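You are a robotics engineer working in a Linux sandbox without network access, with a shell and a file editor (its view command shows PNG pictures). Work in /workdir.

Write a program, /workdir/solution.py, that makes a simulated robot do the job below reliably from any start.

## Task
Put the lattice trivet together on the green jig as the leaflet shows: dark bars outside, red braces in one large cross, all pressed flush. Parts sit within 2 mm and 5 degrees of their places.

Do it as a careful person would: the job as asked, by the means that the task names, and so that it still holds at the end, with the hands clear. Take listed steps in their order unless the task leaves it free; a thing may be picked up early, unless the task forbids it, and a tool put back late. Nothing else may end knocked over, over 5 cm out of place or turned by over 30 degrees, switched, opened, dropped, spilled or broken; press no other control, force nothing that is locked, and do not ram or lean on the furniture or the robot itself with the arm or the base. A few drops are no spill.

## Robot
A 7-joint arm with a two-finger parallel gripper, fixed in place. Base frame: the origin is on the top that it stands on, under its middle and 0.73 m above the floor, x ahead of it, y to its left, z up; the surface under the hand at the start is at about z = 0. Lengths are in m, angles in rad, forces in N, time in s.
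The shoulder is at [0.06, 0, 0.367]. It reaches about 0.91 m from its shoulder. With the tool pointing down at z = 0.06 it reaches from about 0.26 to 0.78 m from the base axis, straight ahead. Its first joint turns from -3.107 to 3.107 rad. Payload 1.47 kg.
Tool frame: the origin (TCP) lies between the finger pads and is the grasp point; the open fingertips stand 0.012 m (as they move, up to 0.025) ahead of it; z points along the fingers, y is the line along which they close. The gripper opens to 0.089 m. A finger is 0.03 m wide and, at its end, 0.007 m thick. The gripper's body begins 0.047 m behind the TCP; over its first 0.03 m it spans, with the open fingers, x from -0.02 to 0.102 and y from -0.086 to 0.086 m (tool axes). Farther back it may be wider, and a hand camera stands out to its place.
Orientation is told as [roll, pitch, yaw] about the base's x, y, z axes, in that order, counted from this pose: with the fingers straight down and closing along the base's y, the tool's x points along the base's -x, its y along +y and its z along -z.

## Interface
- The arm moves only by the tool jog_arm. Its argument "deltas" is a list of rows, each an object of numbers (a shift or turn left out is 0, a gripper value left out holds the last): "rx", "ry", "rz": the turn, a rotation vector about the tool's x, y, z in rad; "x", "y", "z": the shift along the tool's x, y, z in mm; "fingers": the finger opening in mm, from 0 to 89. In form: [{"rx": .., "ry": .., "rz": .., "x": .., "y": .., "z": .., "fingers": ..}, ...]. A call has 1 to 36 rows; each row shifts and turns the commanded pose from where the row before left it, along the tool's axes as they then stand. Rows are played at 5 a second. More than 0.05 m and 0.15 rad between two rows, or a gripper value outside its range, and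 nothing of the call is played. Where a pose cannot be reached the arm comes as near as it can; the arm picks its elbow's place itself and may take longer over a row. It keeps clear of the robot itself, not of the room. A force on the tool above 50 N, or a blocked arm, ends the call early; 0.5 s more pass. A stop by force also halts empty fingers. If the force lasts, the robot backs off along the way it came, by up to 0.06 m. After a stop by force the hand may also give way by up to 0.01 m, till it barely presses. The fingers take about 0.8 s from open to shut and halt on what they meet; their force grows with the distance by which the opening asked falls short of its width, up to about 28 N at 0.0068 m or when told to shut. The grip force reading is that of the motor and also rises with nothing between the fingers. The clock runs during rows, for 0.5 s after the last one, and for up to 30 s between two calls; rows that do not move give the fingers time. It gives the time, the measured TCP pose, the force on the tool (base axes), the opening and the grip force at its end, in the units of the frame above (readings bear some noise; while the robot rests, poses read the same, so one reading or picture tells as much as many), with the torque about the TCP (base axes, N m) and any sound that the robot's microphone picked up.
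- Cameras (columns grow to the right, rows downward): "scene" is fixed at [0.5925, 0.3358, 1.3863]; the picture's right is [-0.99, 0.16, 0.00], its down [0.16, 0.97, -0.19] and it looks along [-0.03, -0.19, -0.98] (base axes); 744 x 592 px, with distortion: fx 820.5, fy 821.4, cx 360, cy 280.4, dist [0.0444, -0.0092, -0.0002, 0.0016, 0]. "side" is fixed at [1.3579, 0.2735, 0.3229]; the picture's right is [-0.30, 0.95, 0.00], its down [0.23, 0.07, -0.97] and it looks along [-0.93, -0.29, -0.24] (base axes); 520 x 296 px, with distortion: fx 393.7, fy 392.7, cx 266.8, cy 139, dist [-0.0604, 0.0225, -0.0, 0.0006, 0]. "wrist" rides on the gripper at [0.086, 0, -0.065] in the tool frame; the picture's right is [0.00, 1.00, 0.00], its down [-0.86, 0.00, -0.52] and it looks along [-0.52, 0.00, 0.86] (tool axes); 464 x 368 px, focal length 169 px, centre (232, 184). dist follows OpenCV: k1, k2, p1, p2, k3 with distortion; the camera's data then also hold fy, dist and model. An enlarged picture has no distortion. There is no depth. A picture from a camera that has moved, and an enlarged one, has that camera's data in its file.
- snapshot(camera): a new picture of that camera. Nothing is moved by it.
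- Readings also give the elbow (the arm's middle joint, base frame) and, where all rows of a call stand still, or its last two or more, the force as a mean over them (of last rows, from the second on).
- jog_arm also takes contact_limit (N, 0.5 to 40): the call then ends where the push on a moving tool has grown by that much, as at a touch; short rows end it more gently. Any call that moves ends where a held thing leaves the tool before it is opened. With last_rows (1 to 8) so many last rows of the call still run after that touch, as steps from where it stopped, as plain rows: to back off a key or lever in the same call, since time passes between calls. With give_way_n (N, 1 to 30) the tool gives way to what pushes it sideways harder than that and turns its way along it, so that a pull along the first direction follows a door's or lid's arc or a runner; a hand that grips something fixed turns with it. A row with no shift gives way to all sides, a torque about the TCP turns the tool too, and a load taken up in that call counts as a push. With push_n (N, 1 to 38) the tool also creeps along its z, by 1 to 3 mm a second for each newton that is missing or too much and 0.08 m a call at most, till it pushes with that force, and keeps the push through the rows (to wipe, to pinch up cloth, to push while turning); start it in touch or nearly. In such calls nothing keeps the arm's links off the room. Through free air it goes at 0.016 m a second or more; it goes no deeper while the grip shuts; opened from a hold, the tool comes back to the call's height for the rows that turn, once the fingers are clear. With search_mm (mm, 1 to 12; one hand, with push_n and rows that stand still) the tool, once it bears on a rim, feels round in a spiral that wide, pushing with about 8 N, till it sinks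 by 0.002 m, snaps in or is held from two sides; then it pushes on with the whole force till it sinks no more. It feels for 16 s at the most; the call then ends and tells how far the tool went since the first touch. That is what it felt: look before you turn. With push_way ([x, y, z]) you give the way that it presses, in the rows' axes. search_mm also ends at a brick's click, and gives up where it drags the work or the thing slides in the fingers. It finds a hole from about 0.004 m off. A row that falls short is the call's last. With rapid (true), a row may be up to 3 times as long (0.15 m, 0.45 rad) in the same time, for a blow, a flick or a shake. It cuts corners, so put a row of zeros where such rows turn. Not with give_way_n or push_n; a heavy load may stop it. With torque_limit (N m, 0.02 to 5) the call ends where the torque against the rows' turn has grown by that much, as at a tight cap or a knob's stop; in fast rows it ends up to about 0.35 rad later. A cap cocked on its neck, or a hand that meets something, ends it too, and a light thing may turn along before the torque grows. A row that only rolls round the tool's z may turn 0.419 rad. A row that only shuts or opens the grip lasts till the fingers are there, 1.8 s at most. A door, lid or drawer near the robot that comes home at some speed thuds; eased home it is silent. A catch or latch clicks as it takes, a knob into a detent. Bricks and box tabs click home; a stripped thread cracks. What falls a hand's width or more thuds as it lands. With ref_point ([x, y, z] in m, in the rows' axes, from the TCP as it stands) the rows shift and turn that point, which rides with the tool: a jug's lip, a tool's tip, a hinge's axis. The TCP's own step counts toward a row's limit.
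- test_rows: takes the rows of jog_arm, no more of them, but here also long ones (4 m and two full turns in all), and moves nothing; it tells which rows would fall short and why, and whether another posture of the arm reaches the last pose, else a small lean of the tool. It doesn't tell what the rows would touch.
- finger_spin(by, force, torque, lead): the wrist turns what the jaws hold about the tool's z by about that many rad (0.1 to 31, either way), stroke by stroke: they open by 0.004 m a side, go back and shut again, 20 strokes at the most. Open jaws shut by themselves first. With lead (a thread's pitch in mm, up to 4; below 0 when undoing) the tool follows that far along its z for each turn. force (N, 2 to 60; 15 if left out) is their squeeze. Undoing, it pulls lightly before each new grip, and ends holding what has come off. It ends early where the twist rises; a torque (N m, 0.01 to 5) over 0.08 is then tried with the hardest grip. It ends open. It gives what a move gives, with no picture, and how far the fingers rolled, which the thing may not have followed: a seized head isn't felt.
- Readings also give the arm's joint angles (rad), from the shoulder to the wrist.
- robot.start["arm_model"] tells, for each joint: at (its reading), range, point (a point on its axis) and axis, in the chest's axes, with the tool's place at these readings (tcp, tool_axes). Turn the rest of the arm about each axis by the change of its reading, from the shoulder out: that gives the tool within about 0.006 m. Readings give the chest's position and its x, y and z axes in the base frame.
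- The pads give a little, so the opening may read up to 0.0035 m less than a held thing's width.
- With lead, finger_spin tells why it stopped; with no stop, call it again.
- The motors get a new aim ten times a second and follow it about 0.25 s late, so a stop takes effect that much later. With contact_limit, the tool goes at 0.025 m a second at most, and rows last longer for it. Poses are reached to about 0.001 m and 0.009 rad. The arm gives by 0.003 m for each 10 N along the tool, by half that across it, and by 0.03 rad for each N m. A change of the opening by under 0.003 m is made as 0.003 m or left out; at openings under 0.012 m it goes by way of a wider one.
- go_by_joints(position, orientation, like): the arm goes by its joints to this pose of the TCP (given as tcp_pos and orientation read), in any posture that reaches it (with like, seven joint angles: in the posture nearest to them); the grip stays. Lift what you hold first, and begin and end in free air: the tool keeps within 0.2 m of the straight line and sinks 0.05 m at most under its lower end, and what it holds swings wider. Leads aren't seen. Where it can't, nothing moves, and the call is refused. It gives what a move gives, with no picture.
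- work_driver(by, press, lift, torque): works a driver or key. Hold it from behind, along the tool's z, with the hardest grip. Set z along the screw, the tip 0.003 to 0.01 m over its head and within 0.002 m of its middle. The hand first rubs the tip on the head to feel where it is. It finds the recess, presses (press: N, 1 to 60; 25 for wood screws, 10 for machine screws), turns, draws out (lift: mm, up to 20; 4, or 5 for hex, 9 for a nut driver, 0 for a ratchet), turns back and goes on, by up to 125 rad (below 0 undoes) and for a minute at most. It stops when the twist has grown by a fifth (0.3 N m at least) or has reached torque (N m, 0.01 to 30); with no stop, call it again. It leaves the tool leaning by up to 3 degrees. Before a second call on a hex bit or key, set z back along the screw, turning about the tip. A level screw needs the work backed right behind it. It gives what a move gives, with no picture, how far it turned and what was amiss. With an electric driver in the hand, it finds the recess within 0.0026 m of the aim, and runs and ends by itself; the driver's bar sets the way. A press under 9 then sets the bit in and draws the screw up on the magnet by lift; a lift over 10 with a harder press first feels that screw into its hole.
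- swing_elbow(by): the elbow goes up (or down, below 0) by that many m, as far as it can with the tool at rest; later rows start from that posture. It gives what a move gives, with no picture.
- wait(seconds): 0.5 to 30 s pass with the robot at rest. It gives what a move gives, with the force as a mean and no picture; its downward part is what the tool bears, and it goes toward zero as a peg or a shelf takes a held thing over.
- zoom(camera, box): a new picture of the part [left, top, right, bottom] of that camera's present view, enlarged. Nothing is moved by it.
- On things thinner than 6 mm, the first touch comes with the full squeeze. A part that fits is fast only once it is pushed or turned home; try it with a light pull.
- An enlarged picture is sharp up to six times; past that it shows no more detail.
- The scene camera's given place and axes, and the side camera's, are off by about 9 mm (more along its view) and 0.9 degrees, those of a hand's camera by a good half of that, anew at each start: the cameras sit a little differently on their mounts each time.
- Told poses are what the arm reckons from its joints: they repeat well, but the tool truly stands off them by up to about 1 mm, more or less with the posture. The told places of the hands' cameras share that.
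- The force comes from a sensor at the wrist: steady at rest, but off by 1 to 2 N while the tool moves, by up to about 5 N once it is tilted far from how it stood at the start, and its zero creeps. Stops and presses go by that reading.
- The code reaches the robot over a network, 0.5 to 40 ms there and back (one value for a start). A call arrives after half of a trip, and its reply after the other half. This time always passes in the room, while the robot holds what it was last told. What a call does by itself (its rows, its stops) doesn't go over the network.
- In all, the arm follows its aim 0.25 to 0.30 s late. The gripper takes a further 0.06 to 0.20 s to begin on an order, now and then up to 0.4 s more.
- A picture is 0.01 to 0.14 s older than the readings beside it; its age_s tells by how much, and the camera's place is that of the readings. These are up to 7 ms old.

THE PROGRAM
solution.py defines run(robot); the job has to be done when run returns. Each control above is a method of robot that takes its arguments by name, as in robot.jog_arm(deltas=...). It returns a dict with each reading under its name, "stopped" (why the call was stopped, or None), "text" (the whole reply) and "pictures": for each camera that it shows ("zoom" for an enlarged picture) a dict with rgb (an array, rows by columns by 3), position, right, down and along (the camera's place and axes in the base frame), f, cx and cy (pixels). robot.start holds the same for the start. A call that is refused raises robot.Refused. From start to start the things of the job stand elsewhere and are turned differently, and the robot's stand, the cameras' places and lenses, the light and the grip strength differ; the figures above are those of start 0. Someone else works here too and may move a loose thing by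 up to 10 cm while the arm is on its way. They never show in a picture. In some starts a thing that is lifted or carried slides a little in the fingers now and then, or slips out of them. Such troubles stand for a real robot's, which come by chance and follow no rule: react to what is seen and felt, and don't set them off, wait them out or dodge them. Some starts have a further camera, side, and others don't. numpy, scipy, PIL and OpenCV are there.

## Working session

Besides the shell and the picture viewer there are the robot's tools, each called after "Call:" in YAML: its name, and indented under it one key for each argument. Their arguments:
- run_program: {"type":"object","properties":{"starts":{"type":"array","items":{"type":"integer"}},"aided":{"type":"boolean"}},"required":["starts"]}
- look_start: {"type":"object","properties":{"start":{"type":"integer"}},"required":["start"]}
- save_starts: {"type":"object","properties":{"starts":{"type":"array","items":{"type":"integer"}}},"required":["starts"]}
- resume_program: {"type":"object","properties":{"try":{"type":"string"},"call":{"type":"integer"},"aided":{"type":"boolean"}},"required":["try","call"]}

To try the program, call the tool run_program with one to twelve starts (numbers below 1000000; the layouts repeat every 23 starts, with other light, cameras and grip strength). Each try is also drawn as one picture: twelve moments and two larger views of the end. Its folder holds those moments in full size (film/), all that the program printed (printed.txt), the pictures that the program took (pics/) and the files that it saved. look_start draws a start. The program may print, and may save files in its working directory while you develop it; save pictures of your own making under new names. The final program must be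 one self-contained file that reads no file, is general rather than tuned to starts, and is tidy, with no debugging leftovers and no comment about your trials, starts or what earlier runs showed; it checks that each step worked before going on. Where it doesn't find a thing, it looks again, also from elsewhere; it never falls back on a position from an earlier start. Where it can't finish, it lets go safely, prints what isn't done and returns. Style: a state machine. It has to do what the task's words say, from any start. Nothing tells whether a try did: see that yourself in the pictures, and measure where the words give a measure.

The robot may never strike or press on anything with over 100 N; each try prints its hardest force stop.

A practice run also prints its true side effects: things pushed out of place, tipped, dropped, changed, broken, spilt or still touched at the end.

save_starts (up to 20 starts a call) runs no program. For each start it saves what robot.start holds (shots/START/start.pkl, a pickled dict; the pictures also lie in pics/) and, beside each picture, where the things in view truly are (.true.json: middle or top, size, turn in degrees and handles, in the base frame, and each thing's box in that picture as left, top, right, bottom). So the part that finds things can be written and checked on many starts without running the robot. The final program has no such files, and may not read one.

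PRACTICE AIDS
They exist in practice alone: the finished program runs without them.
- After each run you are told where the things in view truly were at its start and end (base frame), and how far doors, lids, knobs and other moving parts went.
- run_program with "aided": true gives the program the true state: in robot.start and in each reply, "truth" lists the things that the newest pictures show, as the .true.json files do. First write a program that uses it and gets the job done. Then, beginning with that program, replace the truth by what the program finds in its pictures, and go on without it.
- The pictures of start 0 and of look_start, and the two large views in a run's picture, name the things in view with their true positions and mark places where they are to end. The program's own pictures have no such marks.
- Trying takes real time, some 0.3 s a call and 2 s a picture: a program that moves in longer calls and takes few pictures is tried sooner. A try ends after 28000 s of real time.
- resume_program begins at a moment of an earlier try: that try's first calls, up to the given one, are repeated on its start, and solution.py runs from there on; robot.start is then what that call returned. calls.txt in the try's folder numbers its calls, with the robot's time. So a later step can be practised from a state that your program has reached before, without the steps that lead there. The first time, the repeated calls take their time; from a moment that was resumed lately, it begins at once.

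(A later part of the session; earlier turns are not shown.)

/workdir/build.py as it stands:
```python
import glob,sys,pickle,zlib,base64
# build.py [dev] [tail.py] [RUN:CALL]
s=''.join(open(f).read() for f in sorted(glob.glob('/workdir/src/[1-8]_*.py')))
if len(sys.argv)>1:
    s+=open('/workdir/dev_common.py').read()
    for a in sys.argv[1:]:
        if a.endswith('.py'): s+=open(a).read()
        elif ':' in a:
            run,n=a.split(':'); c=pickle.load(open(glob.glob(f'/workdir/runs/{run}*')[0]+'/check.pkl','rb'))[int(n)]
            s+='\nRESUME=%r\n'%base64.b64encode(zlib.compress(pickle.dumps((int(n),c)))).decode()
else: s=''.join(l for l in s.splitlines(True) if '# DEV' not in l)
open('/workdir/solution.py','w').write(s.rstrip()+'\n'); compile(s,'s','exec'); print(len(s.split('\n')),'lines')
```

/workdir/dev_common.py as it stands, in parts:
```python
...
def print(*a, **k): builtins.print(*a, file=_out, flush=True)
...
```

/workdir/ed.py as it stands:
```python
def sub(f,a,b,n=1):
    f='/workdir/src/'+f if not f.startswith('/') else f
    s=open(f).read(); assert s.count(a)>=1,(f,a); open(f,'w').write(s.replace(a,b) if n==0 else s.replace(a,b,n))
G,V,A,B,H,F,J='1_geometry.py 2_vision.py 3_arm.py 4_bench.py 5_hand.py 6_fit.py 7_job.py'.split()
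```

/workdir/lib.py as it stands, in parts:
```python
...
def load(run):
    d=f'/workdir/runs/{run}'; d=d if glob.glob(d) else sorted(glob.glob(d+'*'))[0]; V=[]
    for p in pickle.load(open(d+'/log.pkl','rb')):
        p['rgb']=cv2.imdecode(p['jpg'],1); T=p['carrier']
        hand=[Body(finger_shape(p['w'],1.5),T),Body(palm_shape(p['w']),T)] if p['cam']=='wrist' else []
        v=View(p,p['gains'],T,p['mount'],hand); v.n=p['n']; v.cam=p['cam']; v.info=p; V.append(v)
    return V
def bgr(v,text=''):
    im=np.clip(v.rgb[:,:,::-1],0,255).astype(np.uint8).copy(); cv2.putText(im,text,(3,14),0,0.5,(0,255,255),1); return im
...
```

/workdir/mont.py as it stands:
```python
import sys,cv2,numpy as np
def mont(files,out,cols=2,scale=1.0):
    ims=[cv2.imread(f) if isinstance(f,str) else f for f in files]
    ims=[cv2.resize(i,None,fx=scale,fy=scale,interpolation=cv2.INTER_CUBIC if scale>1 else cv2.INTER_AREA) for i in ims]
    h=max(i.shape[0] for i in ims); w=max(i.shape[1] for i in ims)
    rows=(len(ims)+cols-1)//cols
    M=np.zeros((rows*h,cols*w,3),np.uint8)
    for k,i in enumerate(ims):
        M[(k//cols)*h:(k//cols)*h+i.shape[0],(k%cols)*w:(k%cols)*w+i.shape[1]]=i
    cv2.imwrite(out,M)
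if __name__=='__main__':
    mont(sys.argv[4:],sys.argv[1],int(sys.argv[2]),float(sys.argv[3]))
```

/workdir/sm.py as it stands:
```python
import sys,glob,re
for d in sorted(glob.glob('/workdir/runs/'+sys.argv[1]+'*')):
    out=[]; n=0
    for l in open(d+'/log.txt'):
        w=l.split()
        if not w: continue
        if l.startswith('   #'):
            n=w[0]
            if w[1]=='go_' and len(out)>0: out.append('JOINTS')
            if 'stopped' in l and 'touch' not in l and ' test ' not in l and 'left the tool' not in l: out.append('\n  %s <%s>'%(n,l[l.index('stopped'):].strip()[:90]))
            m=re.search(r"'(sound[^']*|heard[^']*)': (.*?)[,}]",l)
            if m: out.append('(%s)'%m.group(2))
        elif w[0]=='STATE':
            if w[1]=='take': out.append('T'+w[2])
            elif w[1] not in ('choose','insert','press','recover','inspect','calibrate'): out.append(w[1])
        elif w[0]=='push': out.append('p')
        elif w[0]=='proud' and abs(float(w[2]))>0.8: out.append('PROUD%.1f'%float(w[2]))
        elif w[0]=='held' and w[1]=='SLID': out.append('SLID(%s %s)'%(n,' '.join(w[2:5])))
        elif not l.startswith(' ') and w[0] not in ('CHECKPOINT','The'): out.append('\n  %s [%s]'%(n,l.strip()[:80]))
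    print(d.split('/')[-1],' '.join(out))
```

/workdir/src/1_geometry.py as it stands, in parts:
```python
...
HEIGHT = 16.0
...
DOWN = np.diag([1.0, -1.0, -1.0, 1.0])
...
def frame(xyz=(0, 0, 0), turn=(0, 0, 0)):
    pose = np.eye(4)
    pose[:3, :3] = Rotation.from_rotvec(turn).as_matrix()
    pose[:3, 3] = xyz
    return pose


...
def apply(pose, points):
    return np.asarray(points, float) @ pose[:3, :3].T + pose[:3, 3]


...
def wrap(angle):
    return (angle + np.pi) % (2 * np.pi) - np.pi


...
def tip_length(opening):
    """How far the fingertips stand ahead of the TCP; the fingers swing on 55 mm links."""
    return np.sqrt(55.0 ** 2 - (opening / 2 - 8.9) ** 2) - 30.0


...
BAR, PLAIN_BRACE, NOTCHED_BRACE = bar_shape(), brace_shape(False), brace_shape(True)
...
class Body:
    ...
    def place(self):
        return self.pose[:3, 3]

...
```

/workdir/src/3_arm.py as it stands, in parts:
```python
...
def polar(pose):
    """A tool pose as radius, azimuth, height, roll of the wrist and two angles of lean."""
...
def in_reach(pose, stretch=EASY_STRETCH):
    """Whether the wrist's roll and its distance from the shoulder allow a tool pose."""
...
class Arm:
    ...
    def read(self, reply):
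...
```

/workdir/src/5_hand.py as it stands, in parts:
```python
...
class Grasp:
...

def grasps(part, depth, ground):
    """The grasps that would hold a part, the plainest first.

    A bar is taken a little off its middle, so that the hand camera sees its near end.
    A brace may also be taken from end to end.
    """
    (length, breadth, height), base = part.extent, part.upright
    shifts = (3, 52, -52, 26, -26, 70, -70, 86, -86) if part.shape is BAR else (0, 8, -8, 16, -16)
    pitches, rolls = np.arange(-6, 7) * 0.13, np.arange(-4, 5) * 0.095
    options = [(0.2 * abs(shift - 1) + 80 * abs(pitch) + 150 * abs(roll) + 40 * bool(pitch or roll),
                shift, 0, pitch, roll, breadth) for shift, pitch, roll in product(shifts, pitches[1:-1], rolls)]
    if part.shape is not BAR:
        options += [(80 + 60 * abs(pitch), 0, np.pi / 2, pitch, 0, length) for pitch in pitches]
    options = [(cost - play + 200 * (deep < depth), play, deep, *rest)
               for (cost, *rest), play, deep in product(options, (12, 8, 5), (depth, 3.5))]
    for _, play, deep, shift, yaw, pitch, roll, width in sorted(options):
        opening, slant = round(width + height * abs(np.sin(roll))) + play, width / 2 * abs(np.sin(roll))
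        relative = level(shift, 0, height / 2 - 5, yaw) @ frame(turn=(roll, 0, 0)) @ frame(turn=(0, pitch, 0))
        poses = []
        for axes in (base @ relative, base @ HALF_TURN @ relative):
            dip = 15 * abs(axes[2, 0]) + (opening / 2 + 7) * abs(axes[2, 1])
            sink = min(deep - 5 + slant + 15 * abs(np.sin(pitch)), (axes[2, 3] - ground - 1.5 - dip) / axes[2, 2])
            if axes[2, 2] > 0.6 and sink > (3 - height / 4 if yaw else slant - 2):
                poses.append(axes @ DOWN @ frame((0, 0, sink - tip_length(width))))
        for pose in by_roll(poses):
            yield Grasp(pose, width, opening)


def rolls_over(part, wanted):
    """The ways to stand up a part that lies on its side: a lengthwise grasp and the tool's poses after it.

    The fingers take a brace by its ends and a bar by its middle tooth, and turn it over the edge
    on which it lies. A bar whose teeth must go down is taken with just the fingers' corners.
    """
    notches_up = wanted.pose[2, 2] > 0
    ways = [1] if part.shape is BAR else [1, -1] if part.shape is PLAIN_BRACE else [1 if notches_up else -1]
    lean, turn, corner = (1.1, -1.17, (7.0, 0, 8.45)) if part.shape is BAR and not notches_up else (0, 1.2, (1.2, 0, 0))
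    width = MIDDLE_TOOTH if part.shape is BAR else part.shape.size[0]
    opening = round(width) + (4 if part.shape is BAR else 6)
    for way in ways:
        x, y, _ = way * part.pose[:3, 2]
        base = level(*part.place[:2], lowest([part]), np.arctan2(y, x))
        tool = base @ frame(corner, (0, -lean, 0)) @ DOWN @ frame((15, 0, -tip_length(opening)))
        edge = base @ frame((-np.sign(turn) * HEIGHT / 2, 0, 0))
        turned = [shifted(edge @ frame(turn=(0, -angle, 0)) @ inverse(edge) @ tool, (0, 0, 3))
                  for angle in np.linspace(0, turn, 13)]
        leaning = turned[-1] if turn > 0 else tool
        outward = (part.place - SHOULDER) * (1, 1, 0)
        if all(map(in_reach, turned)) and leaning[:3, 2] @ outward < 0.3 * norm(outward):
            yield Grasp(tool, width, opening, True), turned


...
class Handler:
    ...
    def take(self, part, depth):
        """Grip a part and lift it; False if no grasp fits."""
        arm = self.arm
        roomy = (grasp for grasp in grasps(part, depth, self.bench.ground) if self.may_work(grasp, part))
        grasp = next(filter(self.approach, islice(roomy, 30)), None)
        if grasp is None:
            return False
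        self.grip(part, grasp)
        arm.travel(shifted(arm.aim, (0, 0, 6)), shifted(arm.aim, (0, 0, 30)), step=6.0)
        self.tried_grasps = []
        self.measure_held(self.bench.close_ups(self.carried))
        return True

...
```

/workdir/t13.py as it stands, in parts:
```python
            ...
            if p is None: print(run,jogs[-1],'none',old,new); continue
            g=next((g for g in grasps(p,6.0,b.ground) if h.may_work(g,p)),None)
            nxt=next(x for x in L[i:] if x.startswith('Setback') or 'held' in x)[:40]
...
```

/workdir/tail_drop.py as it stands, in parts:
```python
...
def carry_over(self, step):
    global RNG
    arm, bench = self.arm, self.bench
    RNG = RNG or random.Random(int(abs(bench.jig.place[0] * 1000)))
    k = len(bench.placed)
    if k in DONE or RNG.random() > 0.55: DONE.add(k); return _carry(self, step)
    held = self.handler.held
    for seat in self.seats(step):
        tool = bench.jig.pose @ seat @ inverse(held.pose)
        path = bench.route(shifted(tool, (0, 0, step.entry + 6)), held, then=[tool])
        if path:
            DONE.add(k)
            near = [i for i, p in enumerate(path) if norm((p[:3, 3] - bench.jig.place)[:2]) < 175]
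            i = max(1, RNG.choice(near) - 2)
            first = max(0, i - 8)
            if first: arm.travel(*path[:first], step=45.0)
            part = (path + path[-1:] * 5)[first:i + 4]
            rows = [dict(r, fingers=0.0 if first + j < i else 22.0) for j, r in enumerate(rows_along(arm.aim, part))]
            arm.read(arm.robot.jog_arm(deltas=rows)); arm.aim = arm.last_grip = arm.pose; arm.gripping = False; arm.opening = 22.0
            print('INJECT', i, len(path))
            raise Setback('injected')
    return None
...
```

```bash
cd /workdir && python3 - <<'E'
import re
from ed import *
s=open('src/'+H).read()
a=s.index('def grasps('); b=s.index('def rolls_over(')
s=s[:a]+'''def grasps(part, depth, floors):
    """The grasps that would hold a part, the plainest first; the fingertips stay above one of the `floors`.

    A bar is taken a little off its middle, so that the hand camera sees its near end.
    A brace may also be taken from end to end.
    """
    (length, breadth, height), base = part.extent, part.upright
    shifts = (3, 52, -52, 26, -26, 70, -70, 86, -86) if part.shape is BAR else (0, 8, -8, 16, -16)
    pitches, rolls = np.arange(-6, 7) * 0.13, np.arange(-5, 6) * 0.095
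    ways = [(0.2 * abs(shift - 1) + 80 * abs(pitch) + 150 * abs(roll) + 40 * bool(pitch or roll),
             shift, 0, pitch, roll, breadth, 3) for shift, pitch, roll in product(shifts, pitches[1:-1], rolls)]
    if part.shape is not BAR:
        ways += [(80 + 60 * abs(pitch), 0, np.pi / 2, pitch, 0, length, 8 - height / 4) for pitch in pitches]
    cost, shift, yaw, pitch, roll, width, least_bite, play, deep, floor, half = np.transpose(
        [(*way, *rest) for way, *rest in product(ways, (12, 8, 5), (depth, 3.6), floors, (0, np.pi))])
    axes = base[:3, :3] @ Rotation.from_euler('ZXY', np.c_[yaw + half, roll, pitch]).as_matrix()
    spots = apply(base, (0, 0, height / 2 - 5)) + np.outer(shift * np.cos(half), base[:3, 0])
    opening, slant = np.round(width + height * np.abs(np.sin(roll))) + play, width / 2 * np.abs(np.sin(roll))
    dip = 15 * np.abs(axes[:, 2, 0]) + (opening / 2 + 7) * np.abs(axes[:, 2, 1])
    wanted, upright = deep - 5 + slant + 15 * np.abs(np.sin(pitch)), np.maximum(axes[:, 2, 2], 0.1)
    sink = np.minimum(wanted, (spots[:, 2] - floor - 1.5 - dip) / upright)
    bite = np.minimum(deep, sink + 5 - slant)
    wrist_roll = wrap(np.arctan2(axes[:, 1, 0], axes[:, 0, 0]) - polar(part.flat @ DOWN)[1])
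    usable = (bite > least_bite) & (upright > 0.6) & ((floor == min(floors)) | (sink < wanted))
    for i in np.argsort(cost - play + 40 * np.maximum(0, 6 - bite) + 0.05 * np.abs(wrist_roll)):
        if usable[i]:
            pose = frame(spots[i] + (tip_length(width[i]) - sink[i]) * axes[i, :, 2])
            pose[:3, :3] = axes[i] @ DOWN[:3, :3]
            if in_reach(pose):
                yield Grasp(pose, width[i], int(opening[i]))


'''+s[b:]
open('src/'+H,'w').write(s)
sub(H,"        roomy = (grasp for grasp in grasps(part, depth, self.bench.ground) if","        floors = (self.bench.ground, self.bench.jig.place[2] + HEIGHT)\n        roomy = (grasp for grasp in grasps(part, depth, floors) if")
E
sed -i 's/grasps(p,6.0,b.ground)/grasps(p,6.0,(b.ground,b.jig.place[2]+16))/' t13.py
python3 t13.py 020_start47 020_start49 020_start53 020_start54 020_start55 2>&1 | sed 's/array//g' | cut -c1-135
```

```text
47 653 0.045 0.041 [ 338. -304.   30.] [-0.44  0.49  0.75] [56. 16. 10.] (26, ([-23.8,   8.7,  17. ]), ([ 0.58, -0.7 , -2.91])) 1.8 5.9
47 674 0.037 0.049 [ 341. -307.   29.] [-0.46  0.19  0.87] [56. 16. 10.] (28, ([-25.1,   0. ,  22.2]), ([-0.61,  0.  ,  3.08])) 2.0 0.9
47 692 0.254 0.170 [ 345. -304.   27.] [-0.4   0.13  0.91] [56. 16. 10.] (24, ([-25.1,  -0. ,  22.1]), ([-0.61,  0.  ,  3.08])) 2.1 1.2
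47 710 0.124 0.122 [ 345. -306.   27.] [-0.4   0.12  0.91] [56. 16. 10.] (24, ([-25.1,   0. ,  22.2]), ([-0.61,  0.  ,  3.08])) 2.1 1.2
47 823 0.019 0.019 [ 112. -475.    9.] [-0.   -0.01  1.  ] [56. 10. 16.] (22, ([-0. , -0. , 26.9]), ([-0.  , -0.  ,  3.14])) 1.9 0.0   
47 881 0.031 0.032 [ 276. -141.    9.] [-0.    0.01  1.  ] [56. 10. 16.] (22, ([ 0. ,  0. , 26.9]), ([-0.  ,  0.  ,  3.14])) 2.0 0.0   
47 936 0.032 0.029 [ 349. -354.   36.] [ 0.02 -0.    1.  ] [55. 10. 16.] (22, ([ 0. , -0. , 26.9]), ([-0., -0., -0.])) 2.2 0.0     held
47 1017 0.045 0.045 [ 366. -130.    9.] [-0. -0.  1.] [56. 10. 16.] (22, ([ 0. ,  0. , 26.9]), ([-0.  , -0.  ,  3.14])) 2.2 0.0     hel
49 661 0.159 0.150 [491.  -5.  28.] [-0.42 -0.04  0.91] [56. 16. 10.] (28, ([-22.1,   0. ,  22.9]), ([-0.41,  0.  ,  3.12])) 2.0 0.4   
49 791 0.176 0.160 [552.  53.  29.] [-0.26  0.18  0.95] [56. 10. 16.] (22, ([-8. ,  0. , 26.9]), ([ 0.  , -0.  ,  3.14])) 2.0 0.0     h
49 846 0.018 0.018 [657.  18.   6.] [0.   0.01 1.  ] [56. 16. 10.] (28, ([ 0.,  0., 24.]), ([ 0.  , -0.  ,  3.14])) 2.0 0.0     held sa
53 334 0.105 0.099 [ 362. -416.   14.] [ 0.34 -0.23  0.91] [56. 16. 10.] (28, ([-9.8,  0. , 23.2]), ([ 0.41, -0.  ,  3.12])) 2.3 0.2   
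53 466 0.057 0.055 [ 487. -345.   32.] [0.31 0.29 0.91] [56. 16. 10.] (21, ([22.1,  0. , 23.1]), ([ 0.41, -0.  ,  3.12])) 2.1 0.3 Setba
53 484 0.055 0.053 [ 493. -343.   30.] [0.31 0.18 0.93] [56. 16. 10.] (28, ([22.1,  0. , 23.1]), ([ 0.41, -0.  ,  3.12])) 2.1 0.2     h
53 555 0.178 0.070 [ 345. -249.   32.] [0.03 0.46 0.89] [56. 16. 10.] (68, ([ 0. , 10.2, 17.9]), ([-0.41, -0.41, -1.53])) 2.4 2.7 Setba
53 568 0.027 0.013 [ 344. -248.   32.] [0.04 0.49 0.87] [56. 16. 10.] (68, ([ 0. , 10.1, 17.6]), ([-0.41, -0.41, -1.53])) 2.2 2.6 Setba
53 586 0.045 0.043 [ 345. -248.   32.] [0.04 0.43 0.9 ] [56. 16. 10.] (32, ([ 8. ,  8.7, 21.8]), ([-0.  ,  0.59,  3.09])) 2.0 6.5 Setba
53 604 0.127 0.054 [ 345. -249.   33.] [0.02 0.34 0.94] [56. 16. 10.] (68, ([ 0. ,  5.3, 19.8]), ([-0.2 , -0.2 , -1.56])) 2.1 1.4 Setba
53 620 0.129 0.088 [ 345. -248.   33.] [0.01 0.34 0.94] [56. 16. 10.] (68, ([ 0. ,  5.3, 19.8]), ([-0.2 , -0.2 , -1.56])) 2.1 1.4 Setba
53 633 0.146 0.082 [ 345. -249.   32.] [0.02 0.35 0.94] [56. 16. 10.] (68, ([ 0. ,  7.8, 19. ]), ([-0.31, -0.31, -1.55])) 1.8 1.8 Setba
53 648 0.042 0.066 [ 345. -248.   32.] [0.03 0.38 0.92] [56. 16. 10.] (68, ([-0. ,  7.8, 18.9]), ([-0.31, -0.31, -1.55])) 1.8 1.7 Setba
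53 661 0.126 0.067 [ 346. -249.   32.] [0.02 0.35 0.94] [56. 16. 10.] (68, ([-0. ,  7.6, 18.6]), ([-0.31, -0.31, -1.55])) 1.7 1.9 Setba
53 679 0.143 0.045 [ 345. -247.   32.] [0.02 0.24 0.97] [56. 16. 10.] (30, ([ 8. ,  4.2, 22.1]), ([0.  , 0.3 , 3.13])) 2.1 0.4    #686 
53 699 0.038 0.034 [ 345. -246.   33.] [0.03 0.08 1.  ] [56. 16. 10.] (28, ([ 0.,  0., 24.]), ([-0.  ,  0.  ,  3.14])) 2.1 0.0     held
53 795 0.044 0.044 [ 587. -223.    8.] [-0.   -0.02  1.  ] [56. 10. 16.] (22, ([ 0. ,  0. , 26.9]), ([-0.  , -0.  ,  3.14])) 2.1 0.0   
54 669 0.071 0.065 [497.  51.  29.] [-0.35  0.31  0.89] [56. 10. 16.] (15, ([-8. , -0. , 26.9]), ([0., 0., 0.])) 1.7 0.1     held same 
54 759 0.147 0.041 [555. -42.  28.] [0.39 0.3  0.87] [56. 16. 10.] (31, ([24.2,  5.6, 19.1]), ([-0.28,  0.39, -0.06])) 1.8 4.4 Setback:
54 777 0.083 0.081 [556. -43.  27.] [0.39 0.25 0.89] [55. 16. 10.] (23, ([24.6,  3.9, 20.4]), ([-0.19,  0.39, -0.04])) 1.9 3.8     held
54 947 0.211 0.081 [546. 116.  20.] [-0.57  0.49  0.67] [56. 16. 10.] None 1.8 3.8 Setback: the fingers did not close on th
54 965 0.026 0.019 [547. 117.  20.] [-0.55  0.42  0.73] [56. 16. 10.] (24, ([-16. ,   6.8,  23.2]), ([0.  , 0.45, 3.11])) 2.0 2.4 Setba
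54 983 0.043 0.043 [545. 123.  13.] [-0.33  0.08  0.94] [56. 16. 10.] (28, ([-0.,  0., 24.]), ([-0.,  0.,  0.])) 1.8 0.0 Setback: the f
020_start54 1023 none 0.189 113.6
54 1040 0.319 0.268 [548. 125.  17.] [-0.34 -0.61  0.72] [56. 10. 16.] (15, ([ 8., -0., 27.]), ([ 0., -0., -0.])) 1.8 0.1 Setback: the 
54 1057 0.228 0.218 [548. 125.  16.] [-0.34 -0.58  0.74] [56. 10. 16.] (15, ([ 8., -0., 27.]), ([ 0.,  0., -0.])) 1.9 0.1 Setback: the 
54 1074 0.443 0.398 [550. 108.  22.] [-0.15 -0.67  0.72] [56. 10. 16.] (15, ([16. ,  0. , 26.9]), ([ 0., -0., -0.])) 1.8 0.1 Setback: t
020_start54 1114 none 0.256 113.6
54 1133 0.308 0.305 [549. 118.  18.] [-0.3  -0.6   0.74] [56. 10. 16.] (15, ([16. ,  0. , 26.9]), ([-0.,  0.,  0.])) 1.8 0.1 Setback: t
54 1152 0.240 0.241 [547. 124.  16.] [-0.34 -0.54  0.77] [55. 10. 16.] (15, ([ 8. , -0. , 26.9]), ([ 0., -0., -0.])) 1.8 0.1 Setback: t
55 533 0.127 0.116 [ 353. -277.   32.] [-0.03  0.46  0.88] [56. 16. 10.] (68, ([ 0. , 10.2, 17.8]), ([-0.41, -0.41, -1.53])) 1.8 6.7 Se
55 551 0.091 0.087 [ 356. -277.   32.] [-0.02  0.45  0.89] [56. 16. 10.] (68, ([ 0. ,  7.8, 18.9]), ([-0.31, -0.31, -1.55])) 1.5 4.9 Se
55 569 0.209 0.140 [ 356. -278.   31.] [-0.    0.31  0.95] [56. 16. 10.] (68, ([-0. ,  5.2, 19.5]), ([-0.2 , -0.2 , -1.56])) 1.6 3.6   
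55 587 0.193 0.116 [ 356. -277.   33.] [-0.01  0.31  0.95] [56. 16. 10.] (68, ([-0. ,  0. , 20.7]), ([-0.  , -0.  , -1.57])) 1.5 1.6 Se
55 608 0.229 0.181 [ 354. -277.   33.] [-0.01  0.35  0.94] [56. 16. 10.] (68, ([ 0. ,  5.1, 19.2]), ([-0.2 , -0.2 , -1.56])) 1.6 3.5   
55 626 0.137 0.095 [ 357. -277.   32.] [0.01 0.38 0.92] [56. 16. 10.] (68, ([ 0. ,  7.4, 17.9]), ([-0.31, -0.31, -1.55])) 1.5 4.7    #6
55 644 0.122 0.114 [ 357. -277.   32.] [0.01 0.27 0.96] [56. 16. 10.] (26, ([ 8. ,  4.2, 22.1]), ([-0.19, -0.  , -0.  ])) 1.5 1.0 Setba
55 667 0.185 0.131 [ 357. -277.   32.] [0.02 0.36 0.93] [56. 16. 10.] (68, ([ 0. ,  7.7, 18.7]), ([-0.31, -0.31, -1.55])) 1.5 4.8    #6
55 685 0.154 0.104 [ 357. -277.   32.] [0.   0.29 0.96] [56. 16. 10.] (68, ([ 0. ,  0. , 20.7]), ([-0.  ,  0.  , -1.57])) 1.8 1.8    #6
55 706 0.206 0.154 [ 354. -277.   33.] [-0.01  0.41  0.91] [56. 16. 10.] (68, ([ 0. ,  5.3, 19.9]), ([-0.2 , -0.2 , -1.56])) 1.8 4.0 Se
55 724 0.135 0.137 [ 356. -277.   33.] [0.   0.39 0.92] [56. 16. 10.] (68, ([ 0. ,  5.2, 19.4]), ([-0.2 , -0.2 , -1.56])) 1.9 4.1 Setba
55 744 0.134 0.121 [ 357. -278.   33.] [-0.    0.39  0.92] [56. 16. 10.] (68, ([ 0. ,  5.1, 19.2]), ([-0.2 , -0.2 , -1.56])) 1.8 3.9   
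55 764 0.219 0.162 [ 356. -278.   32.] [-0.    0.3   0.95] [56. 16. 10.] (68, ([ 0. ,  0. , 20.7]), ([-0.  ,  0.  , -1.57])) 1.8 1.8   
55 784 0.114 0.107 [ 356. -278.   33.] [-0.    0.24  0.97] [56. 16. 10.] (21, ([ 0. ,  0. , 25.3]), ([ 0., -0., -0.])) 1.8 0.4     held
```

```bash
cd /workdir && sed -e 's/RNG.random() > 0.55/RNG.random() > (0.8 if k > 7 else 0.0)/' -e 's/< 175\]/< 110]/' -e 's/RNG.choice(near) - 2/RNG.choice(near) - 1/' tail_drop.py > tail_drop2.py && python3 build.py dev tail_drop2.py
```

```text
1849 lines
```

Call:
run_program:
  starts: [47,53,54,55,56,57,48,50]

```text
start 47: the program ran to its end; ended at 1096 s after 729 calls; force stops 1, the hardest at 50 N; side effects: none; picture: runs/021_start47/film.png
truly, at the start (base frame, m): 
truly, at the end (base frame, m): 
placed 14 real 937 cpu 104 calls 729 pics 232 t 1095

start 53: the program ran to its end; ended at 907 s after 640 calls; force stops 0; side effects: none; picture: runs/021_start53/film.png
truly, at the start (base frame, m): 
truly, at the end (base frame, m): dark lattice bar middle [0.4, -0.376, 0.02], turned -180.0 degrees; dark lattice bar middle [0.322, -0.298, 0.02], turned -90.0 degrees; pale lattice bar middle [0.4, -0.324, 0.02], turned -180.0 degrees; pale lattice bar middle [0.374, -0.298, 0.02], turned -90.0 degrees; pale lattice bar middle [0.4, -0.272, 0.02], turned 0.0 degrees; pale lattice bar middle [0.426, -0.298, 0.02], turned -90.0 degrees; dark lattice bar middle [0.4, -0.22, 0.02], turned 0.0 degrees; dark lattice bar middle [0.478, -0.298, 0.02], turned -90.0 degrees; corner brace middle [0.348, -0.35, 0.02], turned -134.0 degrees; corner brace middle [0.452, -0.246, 0.02], turned 45.0 degrees; corner brace middle [0.453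, -0.35, 0.02], turned -45.0 degrees; corner brace middle [0.348, -0.246, 0.02], turned -45.0 degrees; notched centre brace middle [0.4, -0.298, 0.02], turned 45.0 degrees; notched centre brace middle [0.4, -0.298, 0.02], turned 135.0 degrees; leaflet middle [0.371, -0.616, 0.133], turned -175.0 degrees
placed 14 real 764 cpu 73 calls 640 pics 203 t 907

start 54: the program ran to its end; ended at 1105 s after 772 calls; force stops 0; side effects: none; picture: runs/021_start54/film.png
truly, at the start (base frame, m): 
truly, at the end (base frame, m): dark lattice bar middle [0.5, 0.08, 0.02], turned 0.0 degrees; dark lattice bar middle [0.422, 0.002, 0.02], turned -90.0 degrees; pale lattice bar middle [0.5, 0.028, 0.02], turned 180.0 degrees; pale lattice bar middle [0.474, 0.002, 0.02], turned 90.0 degrees; pale lattice bar middle [0.5, -0.024, 0.02], turned 180.0 degrees; pale lattice bar middle [0.526, 0.002, 0.02], turned -90.0 degrees; dark lattice bar middle [0.5, -0.076, 0.02], turned 0.0 degrees; dark lattice bar middle [0.578, 0.002, 0.02], turned 90.0 degrees; corner brace middle [0.551, 0.054, 0.02], turned 45.0 degrees; corner brace middle [0.552, -0.05, 0.02], turned 135.0 degrees; corner brace middle [0.447, -0.05, 0.02], turned -135.0 degrees; corner brace middle [0.448, 0.054, 0.02], turned 136.0 degrees; notched centre brace middle [0.5, 0.002, 0.02], turned -135.0 degrees; notched centre brace middle [0.5, 0.002, 0.02], turned 135.0 degrees; leaflet middle [0.459, -0.327, 0.133], turned -178.0 degrees
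placed 14 real 966 cpu 99 calls 772 pics 253 t 1105

start 55: the program ran to its end; ended at 1265 s after 901 calls; force stops 0; side effects: none; picture: runs/021_start55/film.png
truly, at the start (base frame, m): 
truly, at the end (base frame, m): 
placed 14 real 1221 cpu 121 calls 901 pics 301 t 1264

start 56: the program ran to its end; ended at 958 s after 663 calls; force stops 0; side effects: none; picture: runs/021_start56/film.png
truly, at the start (base frame, m): 
truly, at the end (base frame, m): 
placed 11 real 870 cpu 128 calls 663 pics 220 t 958

start 57: the program ran to its end; ended at 888 s after 593 calls; force stops 0; side effects: none; picture: runs/021_start57/film.png
truly, at the start (base frame, m): 
truly, at the end (base frame, m): 
placed 12 real 830 cpu 84 calls 593 pics 195 t 888

start 48: the program ran to its end; ended at 929 s after 637 calls; force stops 0; side effects: none; picture: runs/021_start48/film.png
truly, at the start (base frame, m): 
truly, at the end (base frame, m): dark lattice bar middle [0.62, -0.088, 0.02], turned -45.0 degrees; dark lattice bar middle [0.509, -0.088, 0.02], turned 45.0 degrees; pale lattice bar middle [0.583, -0.125, 0.02], turned 135.0 degrees; pale lattice bar middle [0.583, -0.161, 0.02], turned -135.0 degrees; pale lattice bar middle [0.546, -0.161, 0.02], turned 135.0 degrees; pale lattice bar middle [0.546, -0.125, 0.02], turned -135.0 degrees; dark lattice bar middle [0.509, -0.198, 0.02], turned 135.0 degrees; dark lattice bar middle [0.62, -0.198, 0.02], turned -135.0 degrees; corner brace middle [0.565, -0.217, 0.02], turned 90.0 degrees; corner brace middle [0.491, -0.143, 0.02], turned -180.0 degrees; corner brace middle [0.638, -0.143, 0.02], turned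 180.0 degrees; corner brace middle [0.565, -0.069, 0.02], turned 91.0 degrees; notched centre brace middle [0.565, -0.143, 0.02], turned -180.0 degrees; notched centre brace middle [0.565, -0.143, 0.02], turned -90.0 degrees; leaflet middle [0.824, 0.05, 0.133], turned -51.0 degrees
placed 14 real 850 cpu 81 calls 637 pics 207 t 928

start 50: the program ran to its end; ended at 1322 s after 938 calls; force stops 0; side effects: none; picture: runs/021_start50/film.png
truly, at the start (base frame, m): 
truly, at the end (base frame, m): dark lattice bar middle [0.5, -0.076, 0.02], turned 180.0 degrees; dark lattice bar middle [0.578, 0.002, 0.02], turned -90.0 degrees; pale lattice bar middle [0.5, -0.024, 0.02], turned 180.0 degrees; pale lattice bar middle [0.526, 0.002, 0.02], turned -90.0 degrees; pale lattice bar middle [0.5, 0.028, 0.02], turned 180.0 degrees; pale lattice bar middle [0.474, 0.002, 0.02], turned -90.0 degrees; dark lattice bar middle [0.5, 0.08, 0.02], turned 0.0 degrees; dark lattice bar middle [0.422, 0.002, 0.02], turned -90.0 degrees; corner brace middle [0.448, -0.05, 0.02], turned 46.0 degrees; corner brace middle [0.552, 0.054, 0.02], turned -135.0 degrees; corner brace middle [0.448, 0.054, 0.02], turned 134.0 degrees; corner brace middle [0.553, -0.05, 0.02], turned 134.0 degrees; notched centre brace middle [0.5, 0.002, 0.02], turned -135.0 degrees; notched centre brace middle [0.5, 0.002, 0.02], turned 135.0 degrees; leaflet middle [0.518, -0.319, 0.133], turned -179.0 degrees
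placed 14 real 1256 cpu 119 calls 938 pics 326 t 1322
```

```bash
cd /workdir && python3 sm.py 021 | cut -c1-230; grep -h -A2 "proud" runs/021*/log.txt | grep refit | awk '{print $2,$3,$4,$5}' | sort | awk '{k=$1; n[k]++; if(!(k in a)||$2<a[k])a[k]=$2; if($3>b[k])b[k]=$3; if(!(k in c)||$4<c[k])c[k]=$4} END{for(k in n)print k,n[k],a[k],b[k],c[k]}'
```

```text
021_start47 survey JOINTS T0 T1 SLID(#88 0.76 0.88 3.17) T2 T3 set_down T3 p T4 T5 p T6 T7 p T8 set_down T8 
  #335 [INJECT 9 17] 
  #335 [Setback: injected.] rescue T8 make_room rescue T8 set_down roll_over T8 set_down roll_over JOINTS T8 T9 T10 
  #475 [INJECT 6 21] 
  #475 [Setback: injected.] rescue T10 set_down T10 T11 
  #532 [INJECT 11 25] 
  #532 [Setback: injected.] rescue T11 set_down 
  #552 [Setback: the part has slipped out of the fingers.] rescue T11 set_down T11 T12 roll_over T13 
  #651 [INJECT 8 15] 
  #651 [Setback: injected.] rescue survey roll_over T13 
  #676 <stopped in row 10: the force on the tool passed its limit at 50 N (the readings are from a> set_down roll_over JOINTS T13 finish 
  #728 [placed 14 real 937 cpu 104 calls 729 pics 232 t 1095]
021_start48 survey T0 T1 p T2 SLID(#127 0.32 0.9 3.28) p T3 T4 T5 make_room set_down T5 make_room survey JOINTS T5 T6 set_down T6 T7 p p p T8 
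  #363 [INJECT 11 17] 
  #363 [Setback: injected.] rescue T8 set_down roll_over JOINTS T8 T9 set_down T9 
  #476 [INJECT 14 16] 
  #476 [Setback: injected.] rescue T10 
  #504 [INJECT 18 20] 
  #504 [Setback: injected.] rescue T10 set_down T10 T11 T12 
  #584 [INJECT 16 19] 
  #584 [Setback: injected.] rescue T13 
  #616 [INJECT 11 14] 
  #616 [Setback: injected.] rescue finish 
  #636 [placed 14 real 850 cpu 81 calls 637 pics 207 t 928]
021_start50 survey T0 T1 set_down T1 p T2 set_down T2 T3 set_down T3 T4 T5 
  #269 [Setback: the fingers met something on their way down.] survey T5 
  #289 [Setback: the fingers met something on their way down.] survey search T5 
  #315 [Setback: the fingers met something on their way down.] survey T5 set_down JOINTS T5 
  #351 [Setback: the part is not where it was.] survey JOINTS T5 T6 T7 set_down T7 T8 
  #476 [INJECT 13 16] 
  #476 [Setback: injected.] rescue T8 set_down T8 T9 
  #558 [INJECT 22 31] 
  #558 [Setback: injected.] rescue T9 set_down T9 T10 
  #618 [INJECT 8 13] 
  #618 [Setback: injected.] rescue T10 set_down JOINTS T10 T11 
  #678 [INJECT 18 27] 
  #678 [Setback: injected.] rescue survey T11 T12 
  #729 [INJECT 6 22] 
  #729 [Setback: injected.] rescue T12 set_down roll_over JOINTS T12 search search search search rescue T13 set_down T13 
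  #870 [INJECT 7 12] 
  #870 [Setback: injected.] rescue T13 set_down roll_over T13 finish 
  #937 [placed 14 real 1256 cpu 119 calls 938 pics 326 t 1322]
021_start53 survey T0 T1 p p p T2 p p T3 p p p T4 JOINTS T5 T6 T7 p T8 
  #321 [INJECT 13 19] 
  #321 [Setback: injected.] rescue T8 set_down T8 T9 
  #390 [INJECT 20 22] 
  #390 [Setback: injected.] rescue T10 
  #418 [INJECT 18 23] 
  #418 [Setback: injected.] rescue T10 set_down T10 T11 
  #478 [INJECT 8 20] 
  #478 [Setback: injected.] rescue T11 set_down T11 T12 
  #543 [INJECT 22 27] 
  #543 [Setback: injected.] rescue T12 set_down JOINTS T12 T13 set_down T13 finish 
  #639 [placed 14 real 764 cpu 73 calls 640 pics 203 t 907]
021_start54 survey T0 p T1 set_down T1 p p T2 T3 p T4 T5 
  #229 [Setback: the part is not where it was.] survey T5 set_down 
  #255 [Setback: the part has slipped out of the fingers.] JOINTS survey T5 set_down SLID(#298 far 0.56 0.82) roll_over T5 set_down roll_over T5 T6 p p p p T7 JOINTS T8 
  #451 [INJECT 13 17] 
  #451 [Setback: injected.] rescue T8 set_down roll_over T8 T9 
  #546 [INJECT 24 31] 
  #546 [Setback: injected.] JOINTS rescue T9 set_down T9 T10 T11 
  #631 [INJECT 16 18] 
  #631 [Setback: injected.] rescue T12 
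  #659 [INJECT 20 36] 
  #659 [Setback: injected.] rescue survey T12 set_down T12 rescue T13 set_down T13 finish 
  #771 [placed 14 real 966 cpu 99 calls 772 pics 253 t 1105]
021_start55 survey T0 T1 set_down T1 T2 T3 set_down SLID(#181 0.77 0.91 7.13) T3 T4 T5 set_down T5 T6 T7 set_down SLID(#317 far 0.62 0.98) JOINTS T7 T8 
  #366 [INJECT 10 17] 
  #366 [Setback: injected.] rescue T8 set_down T8 T9 
  #440 [INJECT 24 31] 
  #440 [Setback: injected.] rescue T9 
  #452 [Setback: the part is not where it was.] rescue T9 set_down T9 T10 T11 
  #537 [INJECT 18 22] 
  #537 [Setback: injected.] rescue T11 set_down T11 
  #576 [Setback: the part has slipped out of the fingers.] rescue T11 set_down T11 p T12 set_down 
  #642 [Setback: the part has slipped out of the fingers.] rescue T12 set_down T12 
  #682 [INJECT 12 21] 
  #682 [Setback: injected.] rescue T12 
  #694 [Setback: the part is not where it was.] rescue T12 set_down T12 T13 make_room 
  #749 [Setback: a part cannot be gripped where it lies.] survey JOINTS T13 set_down SLID(#776 0.6 0.69 2.9) T13 
  #792 [INJECT 13 21] 
  #792 [Setback: injected.] rescue survey search search search search rescue T13 set_down T13 p p finish 
  #900 [placed 14 real 1221 cpu 121 calls 901 pics 301 t 1264]
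021_start56 survey T0 T1 p T2 p T3 set_down T3 p T4 JOINTS T5 T6 T7 T8 
  #321 [INJECT 10 18] 
  #321 [Setback: injected.] rescue T8 set_down roll_over JOINTS T8 T9 T10 
  #435 [INJECT 7 20] 
  #435 [Setback: injected.] rescue T10 set_down T10 T11 set_down T11 
  #507 [INJECT 9 17] 
  #507 [Setback: injected.] rescue T11 make_room rescue T11 
  #537 [Setback: the part has slipped out of the fingers.] rescue T11 make_room set_down rescue T11 make_room 
  #570 [Setback: a part cannot be gripped where it lies.] rescue T11 make_room 
  #580 [Setback: a part cannot be gripped where it lies.] rescue T11 make_room 
  #590 [Setback: a part cannot be gripped where it lies.] rescue T11 make_room 
  #600 [Setback: a part cannot be gripped where it lies.] rescue T11 make_room 
  #610 [Setback: a part cannot be gripped where it lies.] rescue T11 make_room 
  #620 [Setback: a part cannot be gripped where it lies.] rescue T11 make_room 
  #630 [Setback: a part cannot be gripped where it lies.] rescue T11 make_room 
  #640 [Setback: a part cannot be gripped where it lies.] rescue T11 make_room 
  #650 [Setback: a part cannot be gripped where it lies.] rescue T11 
  #660 [Not done: corner brace, corner brace, corner brace] 
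  #663 [placed 11 real 870 cpu 128 calls 663 pics 220 t 958]
021_start57 survey T0 T1 set_down T1 p T2 set_down T2 T3 T4 JOINTS T5 set_down T5 T6 p T7 set_down JOINTS T7 T8 T9 T10 
  #432 [INJECT 11 14] 
  #432 [Setback: injected.] rescue T10 set_down T10 T11 
  #492 [INJECT 8 21] 
  #492 [Setback: injected.] rescue T11 set_down T11 T12 set_down T12 
  #571 [INJECT 8 22] 
  #571 [Setback: injected.] rescue 
  #572 [Setback: a part cannot be seen from the side.] rescue 
  #573 [Setback: a part cannot be seen from the side.] rescue 
  #574 [Setback: a part cannot be seen from the side.] rescue 
  #575 [Setback: a part cannot be seen from the side.] rescue 
  #576 [Setback: a part cannot be seen from the side.] rescue 
  #577 [Setback: a part cannot be seen from the side.] rescue 
  #578 [Setback: a part cannot be seen from the side.] rescue 
  #579 [Setback: a part cannot be seen from the side.] rescue 
  #580 [Setback: a part cannot be seen from the side.] rescue 
  #581 [Setback: a part cannot be seen from the side.] rescue 
  #582 [Setback: a part cannot be seen from the side.] rescue 
  #583 [Setback: a part cannot be seen from the side.] rescue 
  #584 [Setback: a part cannot be seen from the side.] rescue 
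  #585 [Setback: a part cannot be seen from the side.] rescue 
  #586 [Setback: a part cannot be seen from the side.] rescue 
  #587 [Setback: a part cannot be seen from the side.] rescue 
  #588 [Setback: a part cannot be seen from the side.] rescue 
  #589 [Setback: a part cannot be seen from the side.] rescue 
  #590 [Setback: a part cannot be seen from the side.] rescue 
  #591 [Setback: a part cannot be seen from the side.] 
  #591 [Not done: corner brace, corner brace] 
  #593 [placed 12 real 830 cpu 84 calls 593 pics 195 t 888]
```

```bash
cd /workdir && awk '/#505 /,/#580 /' runs/021_start56/log.txt | grep -vE "^   #|CHECKP" | cut -c1-170 | head -50; echo; awk '/#565 /,/#574 /' runs/021_start57/log.txt | cut -c1-250; echo; awk '/#668 /,/#680 /' runs/021_start47/log.txt | cut -c1-220; python3 - <<'E'
exec(open('lib.py').read())
V=load('021_start56')
sel=[v for v in V if 507<v.n<581]
print([v.n for v in sel])
mont([bgr(v,f'#{v.n}') for v in sel[:20]],'pics/a.png',5,0.8)
E
```

```text
   #565 jog n12  [668.6  12.5  50.9] F [0.1, 0.8, 0.5] w 22.1 M [-0.1, 0.02, 0.0] q [-0.1  0.9  0.2  1.6 -0.2  0.7 -0.7] t 831.2  {'mean force': [0.1, 0.67, 0.45]}
   #566 jog n10 {'contact_limit': 6} [668.9  12.8  34.5] F [0.8, 0.6, 1.2] w 22.1 M [-0.07, 0.12, -0.01] q [-0.1  0.9  0.2  1.6 -0.2  0.7 -0.7] t 833.8  {'mean force': [0.68, 0.52, 1.06]}
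   #567 jog n1  [668.9  12.8  34.5] F [0.8, 0.7, 0.9] w 9.9 M [-0.1, 0.12, 0.0] q [-0.1  0.9  0.2  1.6 -0.2  0.7 -0.7] t 835.0  {'mean force': [0.62, 0.53, 1.08]}
   #568 jog n7  [669.   12.4  64.9] F [0.5, 1.0, 0.3] w 9.9 M [-0.15, 0.09, -0.01] q [-0.1  0.8  0.2  1.6 -0.2  0.7 -0.7] t 837.0  {'mean force': [0.44, 0.94, 0.44]}
    held same  0.96 0.96 0.78 ends 1.0 [-0.138 -0.261 26.935] d [-0.21  -0.261  0.577] [-0.158 -7.404  3.617]
STATE insert 12
   #571 jog n12  [539.5  79.2  72.5] F [-0.2, 1.0, 0.3] w 22.1 M [-0.12, -0.01, -0.01] q [ 0.2  0.5 -0.   2.2  0.   0.4  0.3] t 840.1  
INJECT 8 22
Setback: injected.
STATE recover 12
   #572 jog n5  [538.8  80.4 109.7] F [0.5, 0.6, 0.1] w 22.1 M [-0.09, 0.08, -0.01] q [ 0.2  0.4 -0.   2.2  0.   0.5  0.3] t 841.7  {'mean force': [0.42, 0.65, 0.4]}
STATE choose 12
CHECKPOINT 572
STATE rescue 12
Setback: a part cannot be seen from the side.
STATE recover 12
   #573 jog n3  [538.8  80.4 109.6] F [0.6, 0.7, 0.2] w 22.1 M [-0.09, 0.1, -0.01] q [ 0.2  0.4 -0.   2.2  0.   0.5  0.3] t 843.9  {'mean force': [0.56, 0.74, 0.21]}
STATE choose 12
CHECKPOINT 573
STATE rescue 12
Setback: a part cannot be seen from the side.
STATE recover 12
   #574 jog n3  [538.8  80.4 109.6] F [0.6, 0.6, 0.2] w 22.1 M [-0.09, 0.09, -0.01] q [ 0.2  0.4 -0.   2.2  0.   0.5  0.3] t 846.1  {'mean force': [0.55, 0.75, 0.21]}

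[511, 514, 517, 520, 521, 524, 527, 530, 533, 541, 544, 547, 550, 555, 558, 565, 568, 571, 575, 578]
```

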